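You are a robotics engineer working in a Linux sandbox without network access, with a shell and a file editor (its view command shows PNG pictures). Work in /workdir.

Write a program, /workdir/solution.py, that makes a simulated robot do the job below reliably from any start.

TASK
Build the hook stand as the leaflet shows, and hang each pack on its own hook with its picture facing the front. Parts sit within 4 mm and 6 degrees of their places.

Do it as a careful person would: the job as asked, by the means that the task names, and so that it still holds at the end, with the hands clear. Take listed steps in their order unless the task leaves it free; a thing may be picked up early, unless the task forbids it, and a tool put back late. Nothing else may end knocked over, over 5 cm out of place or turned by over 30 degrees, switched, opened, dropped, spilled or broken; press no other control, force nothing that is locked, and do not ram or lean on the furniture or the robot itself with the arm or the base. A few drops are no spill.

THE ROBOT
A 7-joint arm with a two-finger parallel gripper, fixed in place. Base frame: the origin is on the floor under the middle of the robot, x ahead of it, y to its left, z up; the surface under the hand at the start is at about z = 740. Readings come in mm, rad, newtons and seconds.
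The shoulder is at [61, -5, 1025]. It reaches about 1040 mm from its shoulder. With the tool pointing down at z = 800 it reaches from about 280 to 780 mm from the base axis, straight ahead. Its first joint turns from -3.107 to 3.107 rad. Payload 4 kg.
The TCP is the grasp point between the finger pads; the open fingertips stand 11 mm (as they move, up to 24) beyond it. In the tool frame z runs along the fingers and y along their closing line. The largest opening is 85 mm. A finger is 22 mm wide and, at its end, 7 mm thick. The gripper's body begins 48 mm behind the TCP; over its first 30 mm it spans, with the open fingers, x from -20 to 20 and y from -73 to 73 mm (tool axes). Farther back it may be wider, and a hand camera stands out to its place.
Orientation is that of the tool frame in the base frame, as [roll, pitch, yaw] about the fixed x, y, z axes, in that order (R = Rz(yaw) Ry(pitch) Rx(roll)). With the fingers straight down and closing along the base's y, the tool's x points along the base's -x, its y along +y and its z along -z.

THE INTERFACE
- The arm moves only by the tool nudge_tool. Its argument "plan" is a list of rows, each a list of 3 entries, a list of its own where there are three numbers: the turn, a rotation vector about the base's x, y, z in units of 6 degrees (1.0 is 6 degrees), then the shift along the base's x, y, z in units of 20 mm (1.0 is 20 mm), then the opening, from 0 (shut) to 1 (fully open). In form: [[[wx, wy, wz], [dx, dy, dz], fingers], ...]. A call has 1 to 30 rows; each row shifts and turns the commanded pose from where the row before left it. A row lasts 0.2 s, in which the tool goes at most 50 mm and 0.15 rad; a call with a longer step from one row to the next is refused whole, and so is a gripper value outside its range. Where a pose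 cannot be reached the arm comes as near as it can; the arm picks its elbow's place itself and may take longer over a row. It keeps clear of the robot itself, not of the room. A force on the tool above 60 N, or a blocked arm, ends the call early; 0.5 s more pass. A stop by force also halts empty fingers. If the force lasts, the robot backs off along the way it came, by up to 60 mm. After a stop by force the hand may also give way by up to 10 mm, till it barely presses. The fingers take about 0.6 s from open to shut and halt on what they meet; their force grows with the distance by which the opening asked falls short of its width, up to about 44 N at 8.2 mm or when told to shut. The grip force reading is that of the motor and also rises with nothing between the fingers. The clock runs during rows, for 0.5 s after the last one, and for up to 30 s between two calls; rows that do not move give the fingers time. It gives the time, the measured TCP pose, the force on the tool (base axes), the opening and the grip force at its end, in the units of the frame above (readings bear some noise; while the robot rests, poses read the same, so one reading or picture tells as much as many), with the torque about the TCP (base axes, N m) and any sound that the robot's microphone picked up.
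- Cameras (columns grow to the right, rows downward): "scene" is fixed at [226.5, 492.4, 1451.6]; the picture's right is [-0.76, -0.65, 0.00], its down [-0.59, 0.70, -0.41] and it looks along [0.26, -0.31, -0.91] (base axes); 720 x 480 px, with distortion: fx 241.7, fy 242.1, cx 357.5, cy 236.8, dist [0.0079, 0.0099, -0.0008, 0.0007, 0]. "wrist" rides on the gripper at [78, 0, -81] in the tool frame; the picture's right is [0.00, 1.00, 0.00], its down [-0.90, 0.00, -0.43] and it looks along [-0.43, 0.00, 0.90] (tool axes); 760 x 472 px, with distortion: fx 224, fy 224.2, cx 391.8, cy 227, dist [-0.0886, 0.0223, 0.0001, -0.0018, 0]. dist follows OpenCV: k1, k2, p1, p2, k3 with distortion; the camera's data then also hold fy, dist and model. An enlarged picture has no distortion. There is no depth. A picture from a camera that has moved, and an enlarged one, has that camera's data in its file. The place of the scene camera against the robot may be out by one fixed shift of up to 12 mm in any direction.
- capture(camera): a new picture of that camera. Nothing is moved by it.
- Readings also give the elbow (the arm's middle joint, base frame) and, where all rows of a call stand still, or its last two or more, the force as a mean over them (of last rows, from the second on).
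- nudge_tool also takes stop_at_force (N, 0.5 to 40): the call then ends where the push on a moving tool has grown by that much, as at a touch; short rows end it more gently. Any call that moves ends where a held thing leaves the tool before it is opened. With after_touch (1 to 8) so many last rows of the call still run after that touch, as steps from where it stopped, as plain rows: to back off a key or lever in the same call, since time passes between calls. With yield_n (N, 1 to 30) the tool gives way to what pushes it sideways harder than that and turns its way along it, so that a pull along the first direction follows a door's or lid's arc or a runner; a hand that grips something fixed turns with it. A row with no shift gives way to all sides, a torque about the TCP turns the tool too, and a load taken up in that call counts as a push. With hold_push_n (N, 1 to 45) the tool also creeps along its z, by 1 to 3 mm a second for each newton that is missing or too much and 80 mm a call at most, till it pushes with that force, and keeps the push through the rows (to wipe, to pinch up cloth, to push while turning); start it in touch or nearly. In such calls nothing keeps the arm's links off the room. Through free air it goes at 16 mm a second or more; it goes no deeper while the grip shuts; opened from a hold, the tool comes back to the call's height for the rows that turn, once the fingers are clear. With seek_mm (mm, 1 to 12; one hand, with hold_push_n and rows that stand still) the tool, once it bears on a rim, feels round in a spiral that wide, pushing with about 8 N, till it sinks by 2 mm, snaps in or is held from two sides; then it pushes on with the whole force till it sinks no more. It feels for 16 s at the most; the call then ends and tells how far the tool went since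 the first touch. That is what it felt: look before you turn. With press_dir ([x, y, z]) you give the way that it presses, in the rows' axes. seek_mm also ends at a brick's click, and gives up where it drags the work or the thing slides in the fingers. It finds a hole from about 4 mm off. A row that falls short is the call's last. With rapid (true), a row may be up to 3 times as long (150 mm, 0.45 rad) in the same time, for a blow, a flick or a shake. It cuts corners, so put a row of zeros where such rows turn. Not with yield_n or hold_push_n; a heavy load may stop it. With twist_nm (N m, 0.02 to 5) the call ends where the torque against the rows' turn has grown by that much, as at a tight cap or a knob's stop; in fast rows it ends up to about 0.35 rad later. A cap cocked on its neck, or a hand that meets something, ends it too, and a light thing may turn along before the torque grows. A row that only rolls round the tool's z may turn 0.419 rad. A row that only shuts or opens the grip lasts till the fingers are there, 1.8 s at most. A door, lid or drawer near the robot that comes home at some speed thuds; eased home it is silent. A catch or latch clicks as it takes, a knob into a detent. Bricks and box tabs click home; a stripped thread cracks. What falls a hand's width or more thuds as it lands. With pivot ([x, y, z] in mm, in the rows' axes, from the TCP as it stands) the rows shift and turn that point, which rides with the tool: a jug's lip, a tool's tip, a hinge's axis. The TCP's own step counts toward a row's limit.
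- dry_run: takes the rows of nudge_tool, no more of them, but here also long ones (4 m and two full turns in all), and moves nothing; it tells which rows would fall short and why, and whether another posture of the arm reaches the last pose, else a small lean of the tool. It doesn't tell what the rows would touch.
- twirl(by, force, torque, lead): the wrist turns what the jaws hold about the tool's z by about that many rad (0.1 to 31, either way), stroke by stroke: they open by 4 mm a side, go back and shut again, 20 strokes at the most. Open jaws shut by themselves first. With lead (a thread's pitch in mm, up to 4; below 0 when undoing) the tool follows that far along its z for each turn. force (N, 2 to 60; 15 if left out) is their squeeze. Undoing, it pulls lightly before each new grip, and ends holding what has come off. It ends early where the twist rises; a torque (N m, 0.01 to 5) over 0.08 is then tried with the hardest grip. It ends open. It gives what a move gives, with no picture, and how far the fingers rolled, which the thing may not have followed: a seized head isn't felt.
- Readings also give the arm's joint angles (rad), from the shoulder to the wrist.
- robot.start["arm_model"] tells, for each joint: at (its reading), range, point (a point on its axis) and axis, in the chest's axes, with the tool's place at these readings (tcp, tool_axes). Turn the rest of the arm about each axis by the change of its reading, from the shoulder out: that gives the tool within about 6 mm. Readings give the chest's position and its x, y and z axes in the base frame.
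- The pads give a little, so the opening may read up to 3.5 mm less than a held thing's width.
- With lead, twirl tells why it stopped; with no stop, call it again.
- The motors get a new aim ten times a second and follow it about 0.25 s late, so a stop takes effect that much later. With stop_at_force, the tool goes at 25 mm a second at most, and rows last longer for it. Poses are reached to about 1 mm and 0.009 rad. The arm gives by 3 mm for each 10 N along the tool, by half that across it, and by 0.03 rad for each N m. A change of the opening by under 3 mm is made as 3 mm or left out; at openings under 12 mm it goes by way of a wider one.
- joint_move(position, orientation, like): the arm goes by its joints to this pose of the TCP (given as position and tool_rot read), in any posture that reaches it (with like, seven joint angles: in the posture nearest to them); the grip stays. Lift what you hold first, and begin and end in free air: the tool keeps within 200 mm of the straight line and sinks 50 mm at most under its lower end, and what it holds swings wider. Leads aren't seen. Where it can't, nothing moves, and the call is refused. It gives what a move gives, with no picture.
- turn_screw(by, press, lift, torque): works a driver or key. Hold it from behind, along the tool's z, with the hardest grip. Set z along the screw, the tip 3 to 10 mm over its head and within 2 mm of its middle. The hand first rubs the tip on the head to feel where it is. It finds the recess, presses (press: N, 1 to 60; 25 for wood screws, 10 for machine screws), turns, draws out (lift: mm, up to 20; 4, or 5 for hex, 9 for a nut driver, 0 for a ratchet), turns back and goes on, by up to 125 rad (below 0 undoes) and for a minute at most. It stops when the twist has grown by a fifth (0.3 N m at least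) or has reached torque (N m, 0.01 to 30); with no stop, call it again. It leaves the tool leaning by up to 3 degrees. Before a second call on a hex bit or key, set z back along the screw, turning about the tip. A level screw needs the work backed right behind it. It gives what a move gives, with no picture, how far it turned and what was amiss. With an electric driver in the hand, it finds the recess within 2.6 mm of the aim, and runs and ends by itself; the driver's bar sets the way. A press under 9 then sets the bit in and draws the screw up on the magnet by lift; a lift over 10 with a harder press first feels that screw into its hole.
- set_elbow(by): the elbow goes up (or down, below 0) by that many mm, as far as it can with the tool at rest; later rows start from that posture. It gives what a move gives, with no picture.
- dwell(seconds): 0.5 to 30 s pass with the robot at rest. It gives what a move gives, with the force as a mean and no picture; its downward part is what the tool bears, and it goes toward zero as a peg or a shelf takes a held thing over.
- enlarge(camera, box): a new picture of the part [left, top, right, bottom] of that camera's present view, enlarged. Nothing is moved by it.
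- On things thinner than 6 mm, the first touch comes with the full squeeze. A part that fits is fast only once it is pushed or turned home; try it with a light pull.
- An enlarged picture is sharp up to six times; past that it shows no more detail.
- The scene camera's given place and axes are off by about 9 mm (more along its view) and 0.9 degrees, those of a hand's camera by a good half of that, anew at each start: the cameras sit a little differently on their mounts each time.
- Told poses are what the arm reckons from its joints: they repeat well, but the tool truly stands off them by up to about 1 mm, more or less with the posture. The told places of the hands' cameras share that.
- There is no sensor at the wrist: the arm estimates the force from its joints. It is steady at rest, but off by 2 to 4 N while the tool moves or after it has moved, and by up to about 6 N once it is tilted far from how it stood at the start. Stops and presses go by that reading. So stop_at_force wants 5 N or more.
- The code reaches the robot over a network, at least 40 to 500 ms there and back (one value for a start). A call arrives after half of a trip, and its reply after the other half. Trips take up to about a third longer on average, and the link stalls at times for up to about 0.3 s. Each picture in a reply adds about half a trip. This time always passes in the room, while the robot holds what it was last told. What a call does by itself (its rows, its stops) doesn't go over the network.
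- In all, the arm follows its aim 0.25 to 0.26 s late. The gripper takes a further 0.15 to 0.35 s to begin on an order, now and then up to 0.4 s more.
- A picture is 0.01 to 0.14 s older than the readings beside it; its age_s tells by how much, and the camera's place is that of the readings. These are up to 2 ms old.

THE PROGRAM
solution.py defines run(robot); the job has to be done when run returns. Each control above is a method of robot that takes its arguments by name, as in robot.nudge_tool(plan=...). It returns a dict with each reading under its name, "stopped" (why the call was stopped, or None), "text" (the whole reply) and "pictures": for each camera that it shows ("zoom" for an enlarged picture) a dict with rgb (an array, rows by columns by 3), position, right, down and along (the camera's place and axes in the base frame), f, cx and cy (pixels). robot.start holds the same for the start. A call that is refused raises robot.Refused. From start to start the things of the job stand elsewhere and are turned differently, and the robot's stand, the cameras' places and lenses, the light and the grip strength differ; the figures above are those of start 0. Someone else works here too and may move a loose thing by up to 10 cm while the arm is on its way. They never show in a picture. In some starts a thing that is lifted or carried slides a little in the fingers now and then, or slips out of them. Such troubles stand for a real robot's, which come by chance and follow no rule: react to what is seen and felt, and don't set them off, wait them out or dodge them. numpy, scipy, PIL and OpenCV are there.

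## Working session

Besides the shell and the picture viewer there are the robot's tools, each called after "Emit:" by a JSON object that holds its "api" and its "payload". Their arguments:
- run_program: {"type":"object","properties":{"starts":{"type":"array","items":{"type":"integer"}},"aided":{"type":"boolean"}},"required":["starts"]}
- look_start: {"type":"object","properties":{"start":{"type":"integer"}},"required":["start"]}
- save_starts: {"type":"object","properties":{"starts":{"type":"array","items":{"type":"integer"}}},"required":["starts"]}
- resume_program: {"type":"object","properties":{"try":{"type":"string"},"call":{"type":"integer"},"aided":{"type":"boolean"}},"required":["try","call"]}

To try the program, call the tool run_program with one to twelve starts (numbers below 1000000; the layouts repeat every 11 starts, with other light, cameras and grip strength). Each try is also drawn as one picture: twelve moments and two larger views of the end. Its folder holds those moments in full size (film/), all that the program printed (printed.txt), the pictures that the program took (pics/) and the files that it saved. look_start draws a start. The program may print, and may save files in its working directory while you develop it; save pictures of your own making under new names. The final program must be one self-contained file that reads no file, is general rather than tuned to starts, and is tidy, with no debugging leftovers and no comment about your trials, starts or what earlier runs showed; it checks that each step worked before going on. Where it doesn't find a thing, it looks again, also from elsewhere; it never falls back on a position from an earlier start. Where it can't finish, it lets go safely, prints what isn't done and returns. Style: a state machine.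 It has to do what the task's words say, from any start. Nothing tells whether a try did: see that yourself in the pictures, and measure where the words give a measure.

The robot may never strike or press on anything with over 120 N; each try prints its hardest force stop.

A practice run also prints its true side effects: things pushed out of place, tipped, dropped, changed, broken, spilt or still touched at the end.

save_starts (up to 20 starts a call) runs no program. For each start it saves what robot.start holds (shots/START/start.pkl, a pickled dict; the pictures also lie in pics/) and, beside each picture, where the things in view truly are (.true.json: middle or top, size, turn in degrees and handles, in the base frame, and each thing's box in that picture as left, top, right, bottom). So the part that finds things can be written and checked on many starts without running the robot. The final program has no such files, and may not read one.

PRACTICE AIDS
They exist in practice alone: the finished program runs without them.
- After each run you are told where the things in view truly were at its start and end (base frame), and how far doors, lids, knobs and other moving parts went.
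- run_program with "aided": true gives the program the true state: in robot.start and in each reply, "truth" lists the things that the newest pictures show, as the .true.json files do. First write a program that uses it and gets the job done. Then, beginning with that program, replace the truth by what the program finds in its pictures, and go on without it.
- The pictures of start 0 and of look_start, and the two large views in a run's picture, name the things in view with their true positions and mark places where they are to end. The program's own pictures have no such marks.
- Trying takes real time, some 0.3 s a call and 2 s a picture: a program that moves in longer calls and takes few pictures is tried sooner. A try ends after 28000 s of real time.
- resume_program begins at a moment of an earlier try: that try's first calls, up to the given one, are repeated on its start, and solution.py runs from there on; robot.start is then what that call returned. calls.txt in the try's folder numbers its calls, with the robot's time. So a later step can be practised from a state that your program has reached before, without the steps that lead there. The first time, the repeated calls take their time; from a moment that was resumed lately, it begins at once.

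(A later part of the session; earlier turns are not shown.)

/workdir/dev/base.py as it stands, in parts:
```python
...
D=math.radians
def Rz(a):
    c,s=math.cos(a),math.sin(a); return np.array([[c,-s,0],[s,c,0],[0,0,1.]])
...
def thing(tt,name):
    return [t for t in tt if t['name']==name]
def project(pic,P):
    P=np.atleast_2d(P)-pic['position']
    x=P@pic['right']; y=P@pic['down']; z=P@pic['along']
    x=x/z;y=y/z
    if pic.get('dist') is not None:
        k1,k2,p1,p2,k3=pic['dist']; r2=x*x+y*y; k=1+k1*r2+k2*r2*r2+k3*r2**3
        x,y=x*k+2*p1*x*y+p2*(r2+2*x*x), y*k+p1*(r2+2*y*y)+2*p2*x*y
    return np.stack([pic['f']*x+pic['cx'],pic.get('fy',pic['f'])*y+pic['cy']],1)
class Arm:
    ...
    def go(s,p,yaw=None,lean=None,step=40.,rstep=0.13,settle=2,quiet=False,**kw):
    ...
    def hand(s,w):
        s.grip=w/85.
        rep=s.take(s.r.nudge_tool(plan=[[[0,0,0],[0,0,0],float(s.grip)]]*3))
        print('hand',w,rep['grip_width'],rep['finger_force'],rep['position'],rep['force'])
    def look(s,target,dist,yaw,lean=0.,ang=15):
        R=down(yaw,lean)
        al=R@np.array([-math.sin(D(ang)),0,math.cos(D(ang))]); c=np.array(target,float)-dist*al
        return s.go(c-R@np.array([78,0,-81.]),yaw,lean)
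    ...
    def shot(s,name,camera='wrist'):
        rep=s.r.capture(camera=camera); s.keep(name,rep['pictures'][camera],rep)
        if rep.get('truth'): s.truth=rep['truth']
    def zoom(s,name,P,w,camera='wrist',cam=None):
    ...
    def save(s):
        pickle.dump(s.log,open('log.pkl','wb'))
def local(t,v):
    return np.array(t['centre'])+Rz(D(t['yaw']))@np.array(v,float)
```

View /workdir/v/a.jpg

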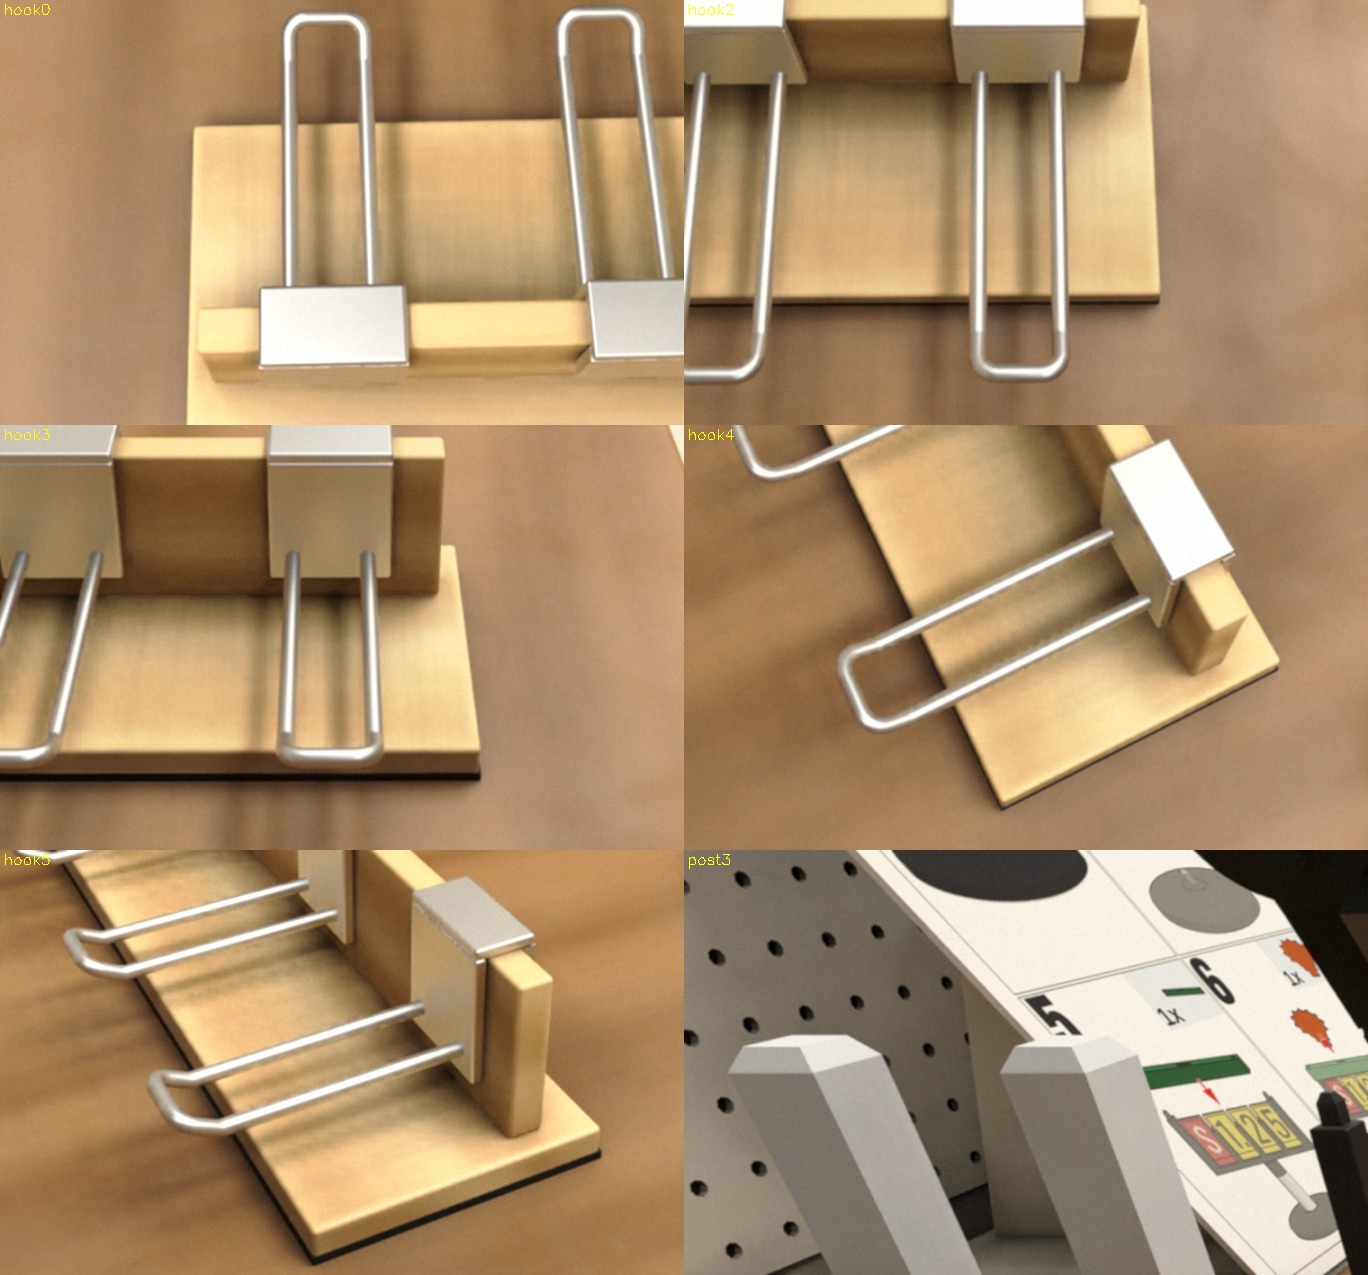

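View /workdir/v/b.jpg

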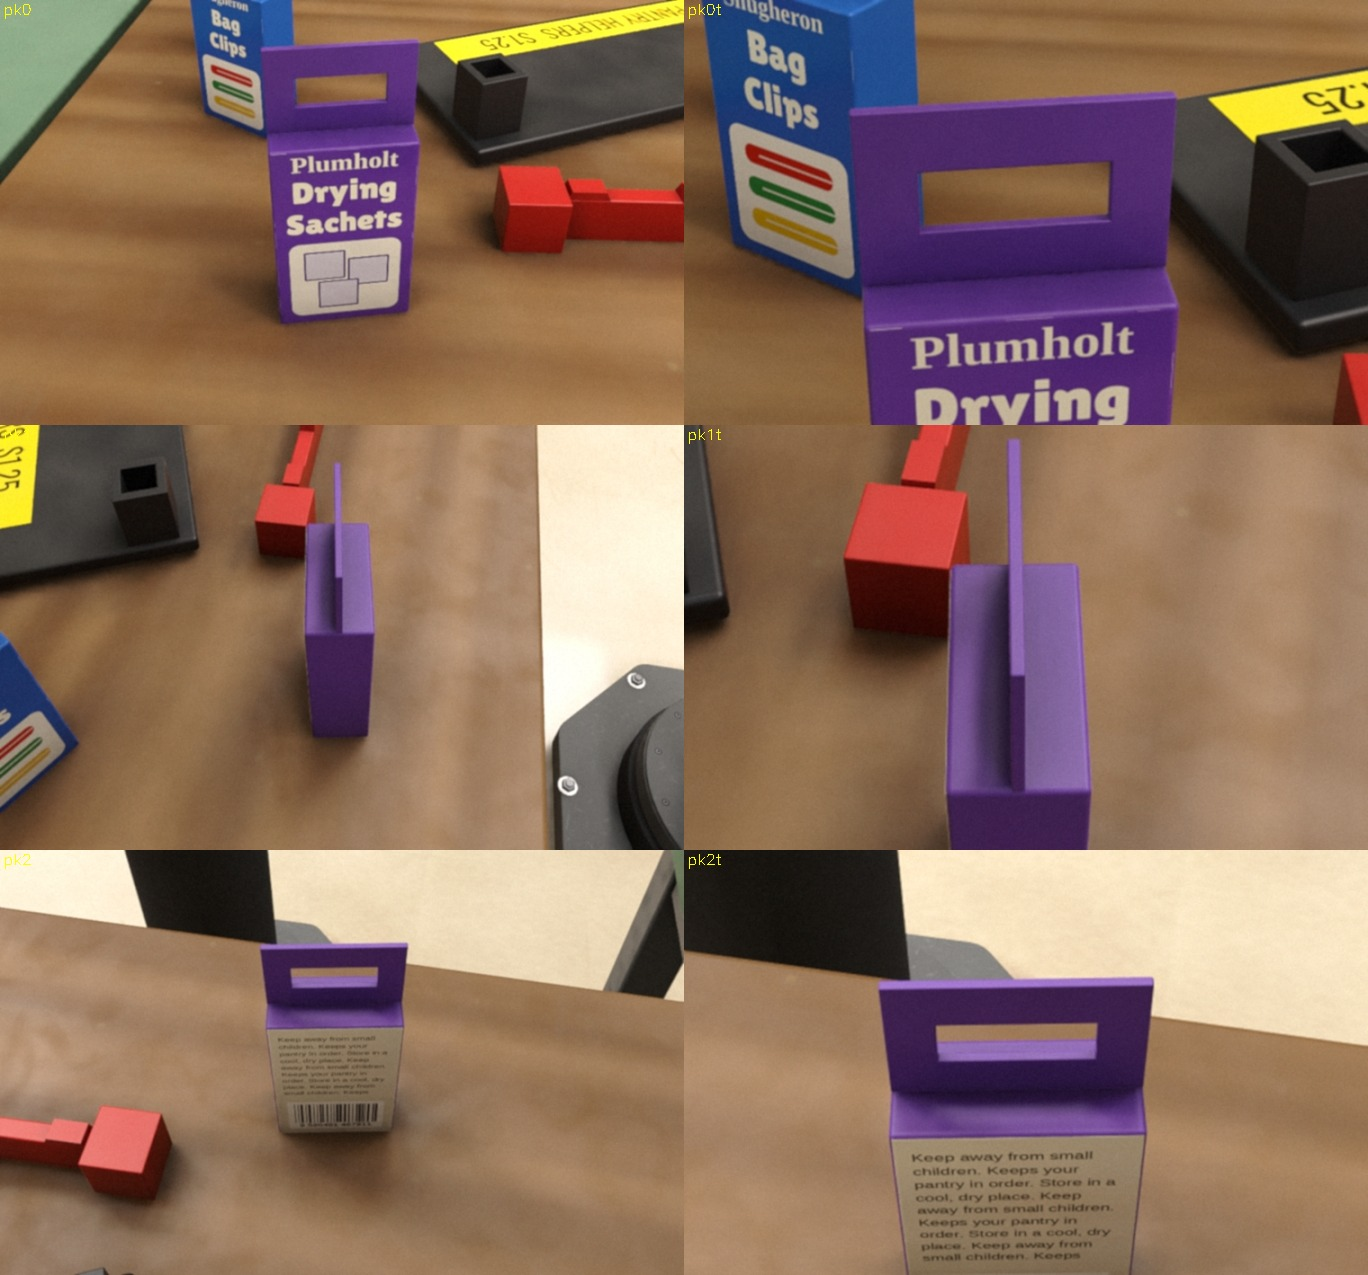

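View /workdir/v/c.jpg

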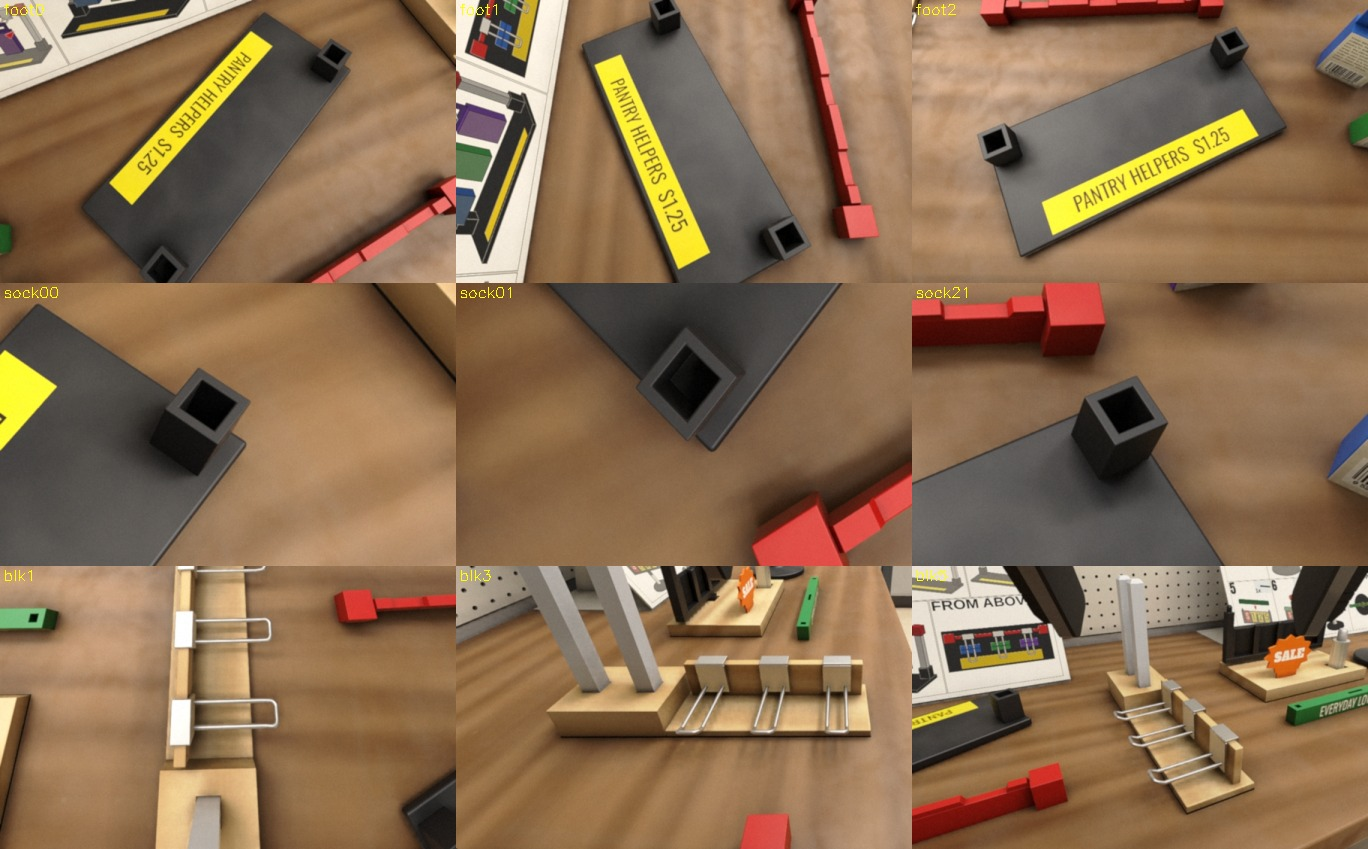

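```bash
cd /workdir; cat > dev/geo.py <<'EOF'
import sys; sys.path.insert(0,'/workdir/dev')
from base import *
def box(x0,x1,y0,y1,z0,z1):
    c=np.array([[x,y,z] for x in(x0,x1) for y in(y0,y1) for z in(z0,z1)],float)
    return [(c[i],c[j]) for i in range(8) for j in range(i) if bin(i^j).count('1')==1],[(c[0],c[7])]
def rect(x0,x1,y0,y1,z):
    c=np.array([[x0,y0,z],[x1,y0,z],[x1,y1,z],[x0,y1,z]],float); return [(c[i],c[(i+1)%4]) for i in range(4)],[]
def join(*a): return np.array(sum([x[0] for x in a],[])),np.array(sum([x[1] for x in a],[]))
def corr(pic,m):
    M=np.array([pic['right'],pic['down'],pic['along']]); u,_,vt=np.linalg.svd(M); M=u@vt
    c=pic['position']+M.T@m[:3]; M=Rot.from_rotvec(m[3:]/200).as_matrix()@M
    return dict(pic,position=c,right=M[0],down=M[1],along=M[2])
def hidden(P,c,solids):
    d=c-P; lo=solids[:,0]+0.25; hi=solids[:,1]-0.25
    with np.errstate(all='ignore'):
        t0=(lo[None]-P[:,None])/d[:,None]; t1=(hi[None]-P[:,None])/d[:,None]
    a=np.minimum(t0,t1).max(2); b=np.maximum(t0,t1).min(2)
    return ((a<b)&(b>0)&(a<1)).any(1)
def measure(pic,uv,n,R):
    if 'g' not in pic: pic['g']=cv2.GaussianBlur(np.sqrt(pic['rgb'].astype(np.float32)+4),(0,0),0.8)
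    s=np.arange(-R-2,R+2.1,0.5); t=np.stack([-n[:,1],n[:,0]],1); prof=0
    for k in(-3,-1.5,0,1.5,3):
        q=(uv[:,None]+s[None,:,None]*n[:,None]+k*t[:,None]).astype(np.float32)
        prof=prof+cv2.remap(pic['g'],q[...,0],q[...,1],1,borderMode=1)/5
    g=np.linalg.norm(prof[:,4:]-prof[:,:-4],axis=2); s=s[2:-2]
    pk=(g[:,1:-1]>=g[:,2:])&(g[:,1:-1]>g[:,:-2])
    sc=np.minimum(g[:,1:-1],1.5)*pk*np.exp(-(s[1:-1]/R)**2*1.5); i=sc.argmax(1)+1; r=np.arange(len(i))
    a,b,c=g[r,i-1],g[r,i],g[r,i+1]
    off=s[i]+0.25*(a-c)/np.minimum(a-2*b+c,-1e-6)
    return off,np.clip((b-0.2)/0.6,0,1)*(sc.max(1)>0)
def solve(P,free,model,views,reaches=(12,8,6,4,3,3),sig={},PX=0.0):
    """model(P)-> list of (shape,R,t,viewnames). P has m0..m5 and per view offsets"""
    P=dict(P)
    def cam(P,v):
        c=corr(views[v],np.array([P[f'm{i}'] for i in range(6)]))
        c['position']=c['position']+[P.get(v+a,0) for a in('_x','_y','_z')]
        return c
    P0=dict(P)
    for R in reaches:
        obs=[]
        for k,((seg,sol),Ro,t,vs) in enumerate(model(P)):
            for v in vs:
                c=cam(P,v); L=np.linalg.norm(project(c,seg[:,0]@Ro.T+t)-project(c,seg[:,1]@Ro.T+t),axis=1)
                idx=np.concatenate([np.full(min(80,int(l/7)),i) for i,l in enumerate(L)]).astype(int)
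                tt=np.concatenate([(np.arange(min(80,int(l/7)))+1)/(min(80,int(l/7))+1) for l in L])
                X=seg[idx,0]+(seg[idx,1]-seg[idx,0])*tt[:,None]
                uv=project(c,X@Ro.T+t)+PX; d=project(c,(X+0.01*(seg[idx,1]-seg[idx,0]))@Ro.T+t)+PX-uv; d/=np.linalg.norm(d,axis=1)[:,None]
                ok=~hidden(X,Ro.T@(c['position']-t),sol)&(uv>8).all(1)&(uv<[752,464]).all(1)
                if ok.sum()<3: continue
                n=np.stack([-d[:,1],d[:,0]],1)[ok]; off,w=measure(views[v],uv[ok],n,R)
                obs.append((k,v,idx[ok],tt[ok],uv[ok]+n*off[:,None],n,w))
        def res(P):
            M=model(P); out=[]; cs={v:cam(P,v) for v in set(o[1] for o in obs)}
            for k,v,idx,tt,q,n,w in obs:
                seg=M[k][0][0]; X=seg[idx,0]+(seg[idx,1]-seg[idx,0])*tt[:,None]
                out.append(((project(cs[v],X@M[k][1].T+M[k][2])+PX-q)*n).sum(1))
            return np.concatenate(out)
        W=np.concatenate([o[6] for o in obs]); r=res(P)
        J=np.stack([(res(dict(P,**{f:P[f]+0.01}))-r)/0.01 for f in free],1)
        pr=np.array([1/sig.get(f,5.)**2*10 for f in free]); x0=np.array([P[f]-P0[f] for f in free]); dx=np.zeros(len(free))
        for it in range(8):
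            e=r+J@dx; w=W/(1+(e/(R/4))**2)**2 if it else W/(1+(e/R)**2)
            H=J.T@(J*w[:,None])+np.diag(pr); dx=-np.linalg.solve(H,J.T@(w*r)+pr*x0)
        for f,d in zip(free,dx): P[f]+=d
    e=r+J@dx; print('n',len(e),'med',np.median(np.abs(e[W>0.5])))
    return P,cam,obs
def draw(P,cam,model,views,names,out,cols=2,sc=0.9):
    ims=[]
    for v in names:
        im=views[v]['rgb'][:,:,::-1].copy(); c=cam(P,v)
        for (seg,sol),Ro,t,vs in model(P):
            if v not in vs: continue
            tt=np.linspace(0,1,40); X=(seg[:,None,0]+(seg[:,1]-seg[:,0])[:,None]*tt[None,:,None]).reshape(-1,3)
            X=X[~hidden(X,Ro.T@(c['position']-t),sol)]
            for u in project(c,X@Ro.T+t):
                if 0<=u[0]<759 and 0<=u[1]<471: im[int(round(u[1])),int(round(u[0]))]=(255,255,0)
        ims.append(cv2.resize(im[::-1,::-1],(int(760*sc),int(473*sc)),interpolation=cv2.INTER_AREA))
    while len(ims)%cols: ims.append(ims[0]*0)
    cv2.imwrite('/workdir/v/'+out+'.png',np.vstack([np.hstack(ims[i:i+cols]) for i in range(0,len(ims),cols)]))
EOF
cat > dev/g1.py <<'EOF'
from geo import *
V=pickle.load(open('/workdir/runs/004_start7/log.pkl','rb'))
def foot(P):
    parts=[box(-130,130,-55,55,P['pb'],P['ph']),rect(-P['lx'],P['lx'],P['l0'],P['l1'],P['ph']+.2)]
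    for s in(-1,1):
        x=s*P['sx'];y=P['sy'];o=P['so'];i=P['si']
        parts+=[box(x-o,x+o,y-o,y+o,P['ph'],42),rect(x-i,x+i,y-i,y+i,42)]
    return join(*parts)
def bar(P):
    parts=[box(-103,103,-P['bw'],P['bw'],P['b0'],P['b1'])]
    for s in(-1,1):
        x=s*P['cx'];o=P['co']
        parts+=[box(x-o,x+o,-o,o,0,P['ch'])]
        for a,b in((P['n0'],P['n1']),(P['n2'],103)):
            parts+=[rect(min(s*a,s*b),max(s*a,s*b),-P['bw'],P['bw'],P['b2'])]
    return join(*parts)
def model(P):
    return [(foot(P),Rz(P['fa']/100),np.array([P['fx'],P['fy'],P['z']]),[f'foot{i}' for i in range(4)]+(SOCK)),
            (bar(P),Rz(P['ba']/100),np.array([P['bx'],P['by'],P['z']]),[f'cb{i}' for i in range(4)])]
P=dict(pb=1,ph=11,lx=100,l0=-51,l1=-23,sx=115,sy=35,so=12,si=8,bw=4,b0=0,b1=20,b2=24,cx=115,co=12,ch=25,n0=16,n1=56,n2=88,fa=D(160)*100,fx=395,fy=550,z=740,ba=D(-43)*100,bx=322,by=426,**{f'm{i}':0. for i in range(6)})
pose=['fa','fx','fy','ba','bx','by']+[f'm{i}' for i in range(6)]
SOCK=[]
P,cam,obs=solve(P,pose,model,V,(24,20,16,12,8))
print({k:round(P[k],2) for k in pose})
SOCK=[f'sock{i}{k}' for i in range(4) for k in range(2)]
shape='ph lx l0 l1 sx sy so si bw b0 b1 b2 cx co ch n0 n1 n2'.split()
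P,cam,obs=solve(P,pose+shape,model,V,(12,8,8,6,4,3))
print({k:round(float(P[k]),2) for k in P})
off=[v+a for v in SOCK+[f'foot{i}' for i in range(4)]+[f'cb{i}' for i in range(4)] for a in('_x','_y','_z')]
for o in off:P[o]=0
P,cam,obs=solve(P,pose+shape+off,model,V,(6,4,3),sig={o:0.3 for o in off})
print({k:round(float(P[k]),2) for k in P})
draw(P,cam,model,V,['foot1','sock21','cb0','cb2'],'a')
pickle.dump(P,open('/workdir/dev/P7.pkl','wb'))
EOF
cd dev; time python3 g1.py
```

```text
n 2819 med 0.5912474775004851
{'fa': np.float64(278.6), 'fx': np.float64(393.9), 'fy': np.float64(549.89), 'ba': np.float64(-74.44), 'bx': np.float64(321.61), 'by': np.float64(426.0), 'm0': np.float64(0.59), 'm1': np.float64(-5.09), 'm2': np.float64(-12.48), 'm3': np.float64(0.08), 'm4': np.float64(1.59), 'm5': np.float64(-1.39)}
n 4666 med 0.44197407328091504
{'pb': 1.0, 'ph': 10.41, 'lx': 100.67, 'l0': -50.8, 'l1': -21.93, 'sx': 115.34, 'sy': 34.92, 'so': 11.88, 'si': 7.93, 'bw': 4.28, 'b0': 1.51, 'b1': 24.78, 'b2': 24.92, 'cx': 115.25, 'co': 11.91, 'ch': 25.01, 'n0': 15.72, 'n1': 56.43, 'n2': 87.84, 'fa': 278.17, 'fx': 394.02, 'fy': 550.13, 'z': 740.0, 'ba': -74.94, 'bx': 321.13, 'by': 426.51, 'm0': 1.07, 'm1': -5.6, 'm2': -12.88, 'm3': 0.38, 'm4': 2.03, 'm5': -2.32}
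n 4674 med 0.2760998065645893
{'pb': 1.0, 'ph': 10.45, 'lx': 101.09, 'l0': -50.68, 'l1': -21.88, 'sx': 115.43, 'sy': 35.04, 'so': 11.88, 'si': 7.95, 'bw': 4.29, 'b0': 1.47, 'b1': 24.86, 'b2': 24.88, 'cx': 115.24, 'co': 11.91, 'ch': 24.97, 'n0': 15.72, 'n1': 56.46, 'n2': 87.83, 'fa': 278.03, 'fx': 394.02, 'fy': 550.18, 'z': 740.0, 'ba': -75.03, 'bx': 320.98, 'by': 426.62, 'm0': 0.8, 'm1': -5.62, 'm2': -12.88, 'm3': 0.42, 'm4': 1.93, 'm5': -2.62, 'sock00_x': -0.06, 'sock00_y': -0.04, 'sock00_z': -0.02, 'sock01_x': -0.25, 'sock01_y': -0.02, 'sock01_z': 0.02, 'sock10_x': 0.22, 'sock10_y': -0.09, 'sock10_z': 0.16, 'sock11_x': 0.01, 'sock11_y': 0.03, 'sock11_z': -0.03, 'sock20_x': -0.06, 'sock20_y': -0.1, 'sock20_z': 0.03, 'sock21_x': -0.22, 'sock21_y': 0.04, 'sock21_z': 0.13, 'sock30_x': 0.14, 'sock30_y': 0.06, 'sock30_z': 0.02, 'sock31_x': 0.15, 'sock31_y': -0.03, 'sock31_z': -0.12, 'foot0_x': -0.06, 'foot0_y': 0.09, 'foot0_z': -0.15, 'foot1_x': 0.08, 'foot1_y': 0.13, 'foot1_z': 0.02, 'foot2_x': -0.04, 'foot2_y': -0.14, 'foot2_z': 0.04, 'foot3_x': 0.08, 'foot3_y': 0.08, 'foot3_z': -0.09, 'cb0_x': -0.15, 'cb0_y': -0.01, 'cb0_z': 0.02, 'cb1_x': 0.07, 'cb1_y': 0.01, 'cb1_z': -0.02, 'cb2_x': -0.02, 'cb2_y': -0.1, 'cb2_z': 0.05, 'cb3_x': 0.1, 'cb3_y': 0.1, 'cb3_z': -0.07}
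real	0m1.606s
user	0m2.303s
sys	0m0.205s
```

View /workdir/v/a.png

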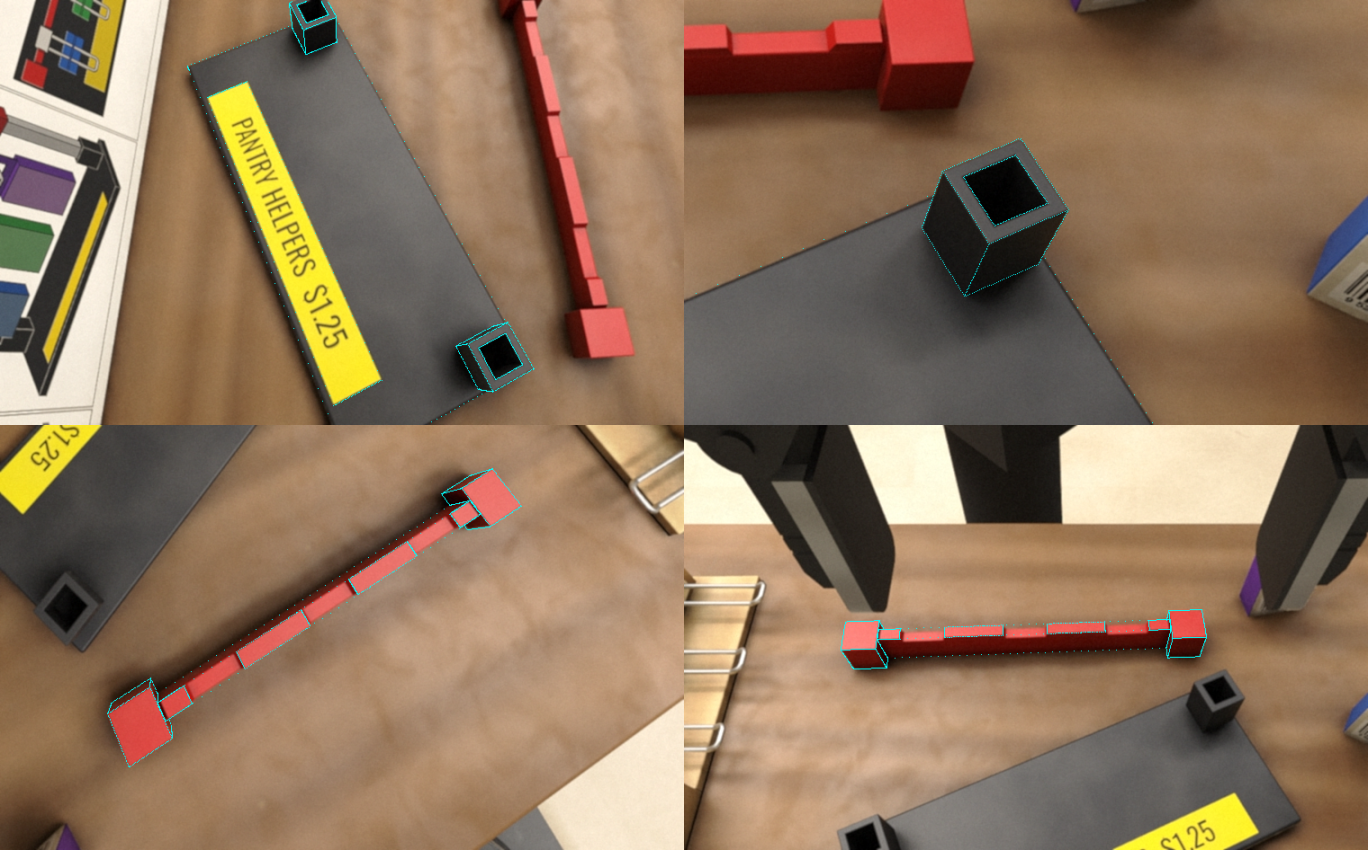

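```bash
cd /workdir/dev; cat > g2.py <<'EOF'
from geo import *
V=pickle.load(open('/workdir/runs/004_start7/log.pkl','rb'))
P=pickle.load(open('P7.pkl','rb')); P={k:v for k,v in P.items() if k[0]=='m'}
P['m2']=-12.0
def tri(pts):
    A=np.zeros((3,3));b=np.zeros(3)
    for v,(x,y) in pts:
        c=corr(V[v],np.array([P[f'm{i}'] for i in range(6)]))
        u=759-(x%684+0.5)/0.9+0.5; w=472-(y%425+0.5)/0.9+0.5
        d=c['right']*(u-c['cx'])/c['f']+c['down']*(w-c['cy'])/c['f']+c['along']; d/=np.linalg.norm(d)
        Q=np.eye(3)-np.outer(d,d); A+=Q;b+=Q@c['position']
    X=np.linalg.solve(A,b); return X
o=np.array([460,240,740.]); R=Rz(D(-134))
def show(n,pts): print(n,np.round(R.T@(tri(pts)-o),1))
show('top front outer',[('hook0',(259,288)),('hook3',(391,456)),('hook4',(1171,579)),('hook5',(477,951))])
show('top back outer',[('hook0',(261,366)),('hook4',(1233,551)),('hook5',(533,933))])
show('top front inner',[('hook0',(406,286)),('hook3',(269,456)),('hook4',(1109,465)),('hook5',(413,892))])
show('plate bottom outer',[('hook2',(1079,82)),('hook3',(389,577)),('hook4',(1160,626)),('hook5',(472,1083))])
show('wire root outer',[('hook2',(1056,76)),('hook3',(368,557)),('hook4',(1147,600)),('hook5',(460,1049))])
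show('wire root inner',[('hook2',(980,76)),('hook3',(293,557)),('hook4',(1111,535)),('hook5',(421,1008))])
show('wire bend outer',[('hook0',(290,58)),('hook2',(1061,332)),('hook3',(375,732)),('hook4',(910,715)),('hook5',(225,1125))])
show('wire tip mid',[('hook0',(327,19)),('hook2',(1020,374)),('hook3',(331,757)),('hook4',(853,692)),('hook5',(168,1103))])
show('base corner front',[('hook0',(194,127)),('hook2',(1158,295)),('hook3',(479,751)),('hook4',(1001,797)),('hook5',(314,1235))])
show('base corner back',[('hook2',(1146,5)),('hook3',(453,546)),('hook4',(1278,660)),('hook5',(599,1129))])
show('rail top front',[('hook0',(198,309)),('hook3',(445,458)),('hook4',(1212,629)),('hook5',(518,989))])
show('rail top back',[('hook0',(199,353)),('hook3',(443,438)),('hook4',(1245,613)),('hook5',(551,979))])
print('block centre',R.T@(np.array([542,305,740.])-o),'posts',R.T@(np.array([587,351,740.])-o),R.T@(np.array([621,385,740.])-o))
def pack(P):
    a=P['pw'];t=P['tt'];s=P['sw']
    sl=np.array([[-s,0,P['s0']],[s,0,P['s0']],[s,0,P['s1']],[-s,0,P['s1']]])
    e=[(sl[i]+[0,y,0],sl[(i+1)%4]+[0,y,0]) for i in range(4) for y in(-t,t)]
    sol=[(np.array([-a,-t,P['s1']]),np.array([a,t,P['ph']])),(np.array([-a,-t,P['bh']-1]),np.array([a,t,P['s0']])),(np.array([-a,-t,70]),np.array([-s,t,P['ph']])),(np.array([s,-t,70]),np.array([a,t,P['ph']]))]
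    return join(box(-a,a,-P['pd'],P['pd'],0,P['bh']),(box(-a,a,-t,t,P['bh'],P['ph'])[0]+e,sol))
def model(P): return [(pack(P),Rz(P['pa']/100),np.array([P['px'],P['py'],740]),['pk0','pk0t','pk1','pk1t','pk2','pk2t'])]
P.update(pw=23,tt=1,sw=14,s0=84,s1=94,ph=104,bh=75,pd=11,pa=D(-34)*100,px=159,py=528)
P,cam,obs=solve(P,['pa','px','py'],model,V,(20,12,8))
P,cam,obs=solve(P,'pa px py pw tt sw s0 s1 ph bh pd'.split(),model,V,(12,8,6,4,3))
print({k:round(float(P[k]),2) for k in P})
def block(P):
    return join(box(-132.5,P['bx1'],-32.5,32.5,0,P['bh']),box(P['bx1'],132.5,-32.5,32.5,0,P['h0']),box(P['r0'],P['r1'],P['ry']-4,P['ry']+4,P['h0'],45))
def post(P,x):
    return join(box(x-7.5,x+7.5,P['py']-7.5,P['py']+7.5,P['bh'],P['pc']),rect(x-P['pt'],x+P['pt'],P['py']-P['pt'],P['py']+P['pt'],P['pz']))
def model(P):
    Rb=Rz(P['a']/100);t=np.array([P['x'],P['y'],740]); vs=[f'blk{i}' for i in range(6)]
    return [(block(P),Rb,t,vs),(post(P,P['p0']),Rb,t,vs+[f'post{i}' for i in range(6)]),(post(P,P['p1']),Rb,t,vs+[f'post{i}' for i in range(6)])]
P.update(bx1=-40,bh=28,h0=7,r0=-42,r1=127,ry=20,py=0,pc=154,pt=5,pz=158,p0=-64,p1=-112,a=D(-134)*100,x=542,y=305)
P,cam,obs=solve(P,'a x y'.split(),model,V,(16,12,8))
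P,cam,obs=solve(P,'a x y bx1 bh h0 r0 r1 ry py pc pt pz p0 p1'.split(),model,V,(16,12,12,8,6,4,3))
print({k:round(float(P[k]),2) for k in P})
draw(P,cam,model,V,['blk3','blk5','post3','blk0'],'a')
EOF
python3 g2.py
```

```text
top front outer [12.5 24.  48.2]
top back outer [12.8 37.1 48.9]
top front inner [-12.8  24.5  48. ]
plate bottom outer [12.7 24.2 16.6]
wire root outer [ 8.  23.6 22.2]
wire root inner [-7.8 23.7 22.2]
wire bend outer [  7.4 -28.6  22.8]
wire tip mid [ -0.7 -36.6  25. ]
base corner front [ 27.8 -19.3   8.6]
base corner back [28.7 44.6  9.1]
rail top front [23.6 26.6 45.6]
rail top back [23.6 33.9 45.6]
block centre [-103.7190734    13.83306955    0.        ] posts [-168.06833089   14.24907552    0.        ] [-216.14426869   15.08824414    0.        ]
n 2068 med 0.8375407173404286
n 2066 med 0.6069844742834598
{'m0': 0.8, 'm1': -5.62, 'm2': -12.0, 'm3': 0.42, 'm4': 1.93, 'm5': -2.62, 'pw': 22.84, 'tt': 1.05, 'sw': 13.96, 's0': 84.66, 's1': 94.93, 'ph': 104.54, 'bh': 75.34, 'pd': 10.73, 'pa': -59.91, 'px': 158.56, 'py': 528.93}
n 5016 med 1.2551477786697287
n 5070 med 0.6984081141432055
{'m0': 0.8, 'm1': -5.62, 'm2': -12.0, 'm3': 0.42, 'm4': 1.93, 'm5': -2.62, 'pw': 22.84, 'tt': 1.05, 'sw': 13.96, 's0': 84.66, 's1': 94.93, 'ph': 104.54, 'bh': 31.13, 'pd': 10.73, 'pa': -59.91, 'px': 158.56, 'py': -0.32, 'bx1': -41.5, 'h0': 8.59, 'r0': -36.96, 'r1': 127.13, 'ry': 17.58, 'pc': 154.18, 'pt': 5.0, 'pz': 158.23, 'p0': -64.19, 'p1': -112.1, 'a': -234.93, 'x': 542.44, 'y': 304.71}
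```

View /workdir/v/a.png

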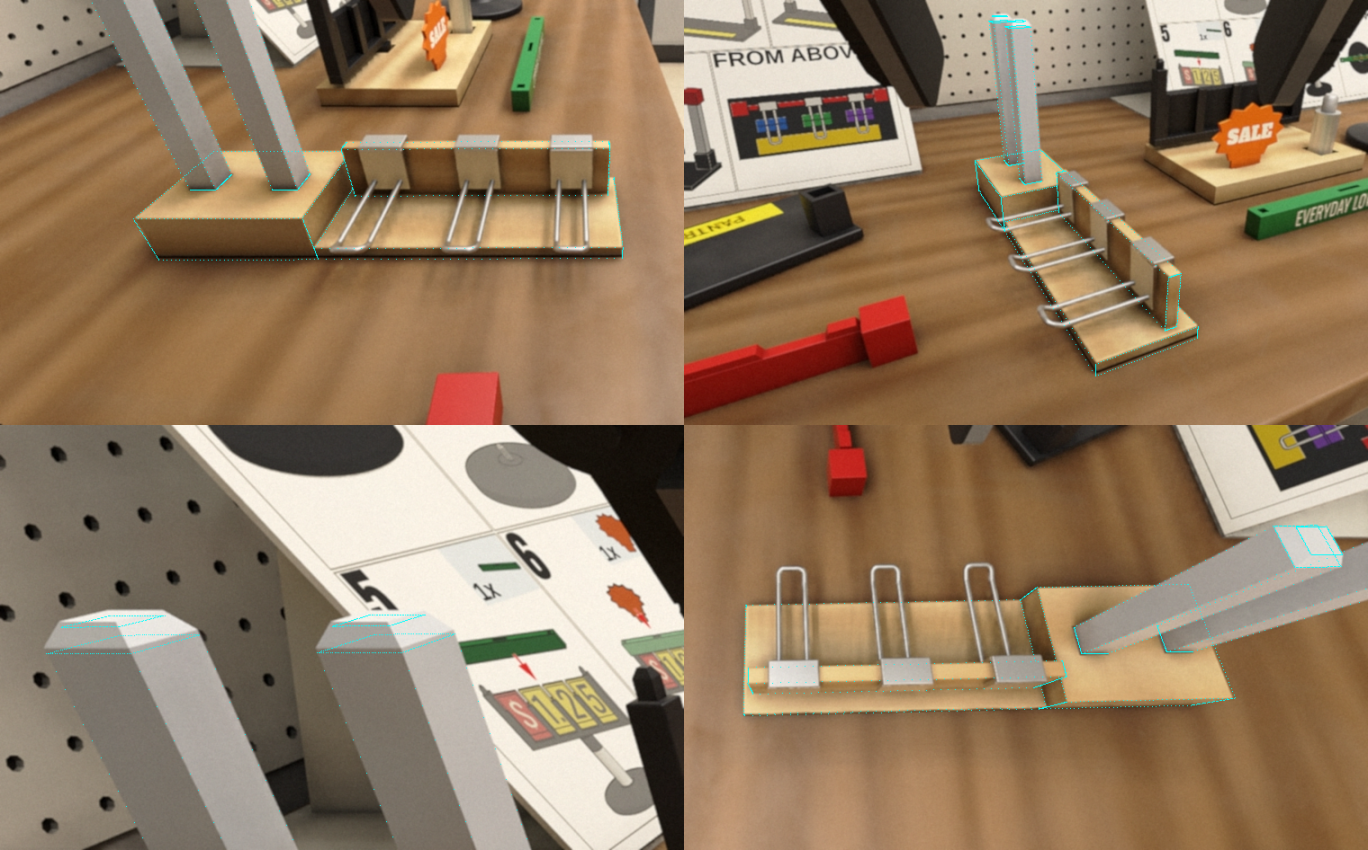

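```bash
cd /workdir; cat > dev/e3.py <<'EOF'
def run(robot):
    try: main(robot)
    finally: A.save()
def main(robot):
    global A
    A=a=Arm(robot); T=a.truth; sc=robot.start['pictures']['scene']
    f=thing(T,'stand foot')[0]; cb=thing(T,'crossbar')[0]; hk=thing(T,'loop hook'); po=thing(T,'square post')
    def at(t,x,y,z):
        p=local(t,[x,y,0]); p[2]=z; return p
    def push(dz,F,name=''):
        rep=a.go(a.p+[0,0,-dz],step=3,stop_at_force=F,settle=0); print(name,[l for l in rep['text'].split('\n') if not l.startswith(('chest','joint','elbow','tool_rot'))])
    def show(*names):
        a.shot('tmp','scene')
        for t in a.truth:
            if t['name'] in names: print('   T',t['name'],t['centre'],t['yaw'],t['tilt'],t['foot_top_z'])
    fy=D(f['yaw'])
    for i,(p,sx) in enumerate(zip(po[::-1],[-115,115])):
        y=D(-117)
        a.grip=45/85; a.go(at(p,0,0,1000),y); a.go(at(p,0,0,935)); a.shot(f'post{i}_pre'); a.go(at(p,0,0,883),step=15); a.hand(0)
        a.go(at(p,0,0,923),step=8);a.go(at(p,0,0,980))
        a.go(at(f,sx,35,980),fy-D(90)); a.go(at(f,sx,35,930)); a.shot(f'post{i}_w'); a.zoom(f'post{i}_z',a.p+[0,0,-90],200)
        push(50,10,'touch'); push(8,25,'push');push(5,40,'push')
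        a.hand(45); a.go(a.p+[0,0,70]); show('square post','stand foot')
    y=D(cb['yaw'])
    a.go(at(cb,-36,0,1000),y); a.go(at(cb,-36,0,830)); a.shot('bar_pre'); a.go(at(cb,-36,0,770),step=15); a.hand(0)
    a.go(at(cb,-36,0,1000)); a.zoom('bar_s',a.p,150,'scene',sc); a.go(at(f,-36,35,1000),fy); a.go(at(f,-36,35,945)); a.shot('bar_w'); a.zoom('bar_z',at(f,-115,35,900),200)
    push(45,10,'touch'); push(8,25,'push');push(5,40,'push')
    a.hand(45); a.go(a.p+[0,0,70]); show('square post','stand foot','crossbar')
    for i,(h,sx) in enumerate(zip(hk,[-72,0,72])):
        y=D(-117)
        a.grip=35/85
        a.go(at(h,0,31,1000),y); a.go(at(h,0,31,850)); a.shot(f'hook{i}_pre'); a.go(at(h,0,31,795),step=15); a.hand(0)
        a.go(at(h,0,31,835),step=8); a.go(at(h,0,31,1000)); a.go(at(f,sx,35,1000),fy); a.go(at(f,sx,35,955)); a.shot(f'hook{i}_w'); a.zoom(f'hook{i}_z',a.p+[0,0,-30],280)
        push(55,10,'touch'); push(5,25,'push')
        a.hand(35); a.go(a.p+[0,0,70]); show('loop hook','stand foot','crossbar')
    a.go(at(f,0,-100,1000),fy+D(70)); a.look(at(f,0,20,880),220,fy+D(70),0.6); a.shot('st_w'); a.zoom('st_z',at(f,0,20,880),280); a.zoom('st_z2',at(f,72,20,880),110)
    a.go(at(f,0,-100,1000),fy,0)
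EOF
cat dev/base.py dev/e3.py > solution.py
```

```text
(no output)
```

Emit:
{"api": "run_program", "payload": {"starts": [0], "aided": true}}

```text
start 0: the program ran to its end; ended at 189 s after 105 calls; force stops 0; side effects: none; picture: runs/005_start0/film.png
truly, at the start (base frame, mm): stand foot middle [270.0, 477.0, 761.0], turned -41.0 degrees; square post middle [457.0, 374.0, 823.0], turned -27.0 degrees; square post middle [435.0, 331.0, 823.0], turned -27.0 degrees; crossbar middle [169.0, 376.0, 752.0], turned -66.0 degrees; loop hook middle [399.0, 291.0, 771.0], turned -117.0 degrees; bag clip pack middle [57.0, 543.0, 792.0], turned -35.0 degrees; loop hook middle [373.0, 239.0, 771.0], turned -117.0 degrees; jar label pack middle [194.0, 655.0, 792.0], turned -50.0 degrees; loop hook middle [347.0, 188.0, 771.0], turned -117.0 degrees; drying sachet pack middle [68.0, 605.0, 792.0], turned -51.0 degrees; hook block middle [406.0, 274.0, 762.0], turned -117.0 degrees; sale flash middle [599.0, 146.0, 783.0], turned -45.0 degrees; top rail middle [567.0, 58.0, 751.0], turned -45.0 degrees; sign frame middle [680.0, 171.0, 799.0], turned -45.0 degrees; fitting block middle [652.0, 143.0, 749.0], turned -45.0 degrees; sign stem middle [670.0, 76.0, 781.0], turned 135.0 degrees
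truly, at the end (base frame, mm): stand foot middle [270.0, 477.0, 761.0], turned -41.0 degrees; square post middle [381.0, 428.0, 827.0], turned -41.0 degrees; square post middle [206.0, 578.0, 827.0], turned -41.0 degrees; crossbar middle [293.0, 504.0, 894.0], turned -41.0 degrees; loop hook middle [119.0, 395.0, 754.0], turned -26.0 degrees; bag clip pack middle [57.0, 543.0, 792.0], turned -35.0 degrees; loop hook middle [309.0, 283.0, 752.0], turned -74.0 degrees; jar label pack middle [194.0, 655.0, 792.0], turned -50.0 degrees; loop hook middle [328.0, 433.0, 888.0], turned -41.0 degrees; drying sachet pack middle [68.0, 605.0, 792.0], turned -51.0 degrees; hook block middle [406.0, 273.0, 762.0], turned -117.0 degrees; leaflet middle [471.0, 610.0, 873.0], turned -41.0 degrees
0.2, -0.8, 1.4] w 13.7 43.8 [0.316, 0.464, -0.239, 2.089, 0.176, 0.604, 0.422]
go [ 374.6  173.9 1000. ] err [-0.4  0.5  0. ] [ 0.0001 -0.0041 -0.0006] t 162.1 F [-1.0, 0.0, 0.5] w 13.7 43.9 [0.253, 0.187, -0.3, 1.817, 0.065, 1.143, 0.525]
go [ 347.3  456.2 1000. ] err [ 0.3 -0.9 -0.8] [-0.0027  0.0024 -0.003 ] t 165.5 F [-0.7, -0.1, 0.2] w 13.7 44.2 [0.7, 0.66, -0.6, 1.183, 0.358, 1.405, 1.164]
go [347.3 456.2 955. ] err [ 0.4 -0.4  0.8] [ 0.0029 -0.0052  0.003 ] t 167.1 F [1.3, 0.9, -0.4] w 13.7 43.9 [0.693, 0.686, -0.59, 1.285, 0.38, 1.278, 1.143]
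stopped stopped in row 18: the force on the tool changed by as much as was asked; the commanded pose now lies on the row's line, as far along as the tool got
go [347.7 455.8 900.8] err [ 0.2  0.9 12.7] [-0.0008 -0.0033  0.002 ] t 172.7 F [0.0, 1.1, 2.2] w 13.7 44.0 [0.7, 0.73, -0.571, 1.349, 0.405, 1.178, 1.119]
touch ['time_s: 172.7', 'position: [347.9, 456.7, 913.5]', 'force: [0.0, 1.1, 2.2]', 'wrist_torque: [-0.18, -0.12, -0.02]', 'grip_width: 13.7', 'finger_force: 44.0', "stopped in row 18: the force on the tool changed by as much as was asked; the commanded pose now lies on the row's line, as far along as the tool got"]
go [347.9 456.7 908.5] err [0.4 0.4 5. ] [0.0023 0.002  0.002 ] t 173.9 F [-1.3, 0.0, 9.2] w 13.7 43.9 [0.695, 0.733, -0.574, 1.344, 0.401, 1.18, 1.124]
push ['time_s: 173.9', 'position: [348.3, 457.1, 913.5]', 'force: [-1.3, 0.0, 9.2]', 'wrist_torque: [-0.3, -0.3, 0.02]', 'grip_width: 13.7', 'finger_force: 43.9']
hand 35 35.0 0.2 [348.3, 457.0, 913.6] [-1.2, 0.0, 2.1]
go [348.3 457.  983.6] err [-0.4 -0.9 -5.2] [-0.0045  0.0079 -0.005 ] t 177.8 F [0.0, 0.8, 1.4] w 35.0 0.1 [0.696, 0.677, -0.595, 1.22, 0.361, 1.354, 1.155]
   T stand foot [270.0, 477.0, 761.0] -41.0 0 [740.0, 782.0]
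   T crossbar [293.0, 504.0, 894.0] -41.0 0 [882.0, 907.0]
   T loop hook [119.0, 395.0, 754.0] -26.0 5 [735.0, 774.0]
   T loop hook [309.0, 283.0, 752.0] -74.0 90 [737.0, 767.0]
   T loop hook [328.0, 433.0, 888.0] -41.0 2 [870.0, 906.0]
go [ 204.4  401.5 1000. ] err [-0.3 -0.   0.4] [ 0.0055 -0.0004 -0.0015] t 181.6 F [1.3, 1.3, 1.6] w 35.0 0.1 [0.571, 0.497, -0.995, 1.6, 0.431, 1.276, 2.011]
go [ 233.4  464.5 1000.4] err [-0.3 -0.5 -0.5] [ 0.0002 -0.001   0.0032] t 183.8 F [-0.6, 1.0, 1.1] w 35.0 0.1 [0.939, 0.384, -0.768, 1.854, 1.021, 0.993, 1.429]
go [ 204.4  401.5 1000. ] err [0.9 0.1 0.5] [-0.0014  0.0039  0.002 ] t 188.9 F [-0.3, 0.1, 0.0] w 35.0 0.0 [0.742, 0.408, -0.686, 1.597, 0.265, 1.236, 0.951]
```

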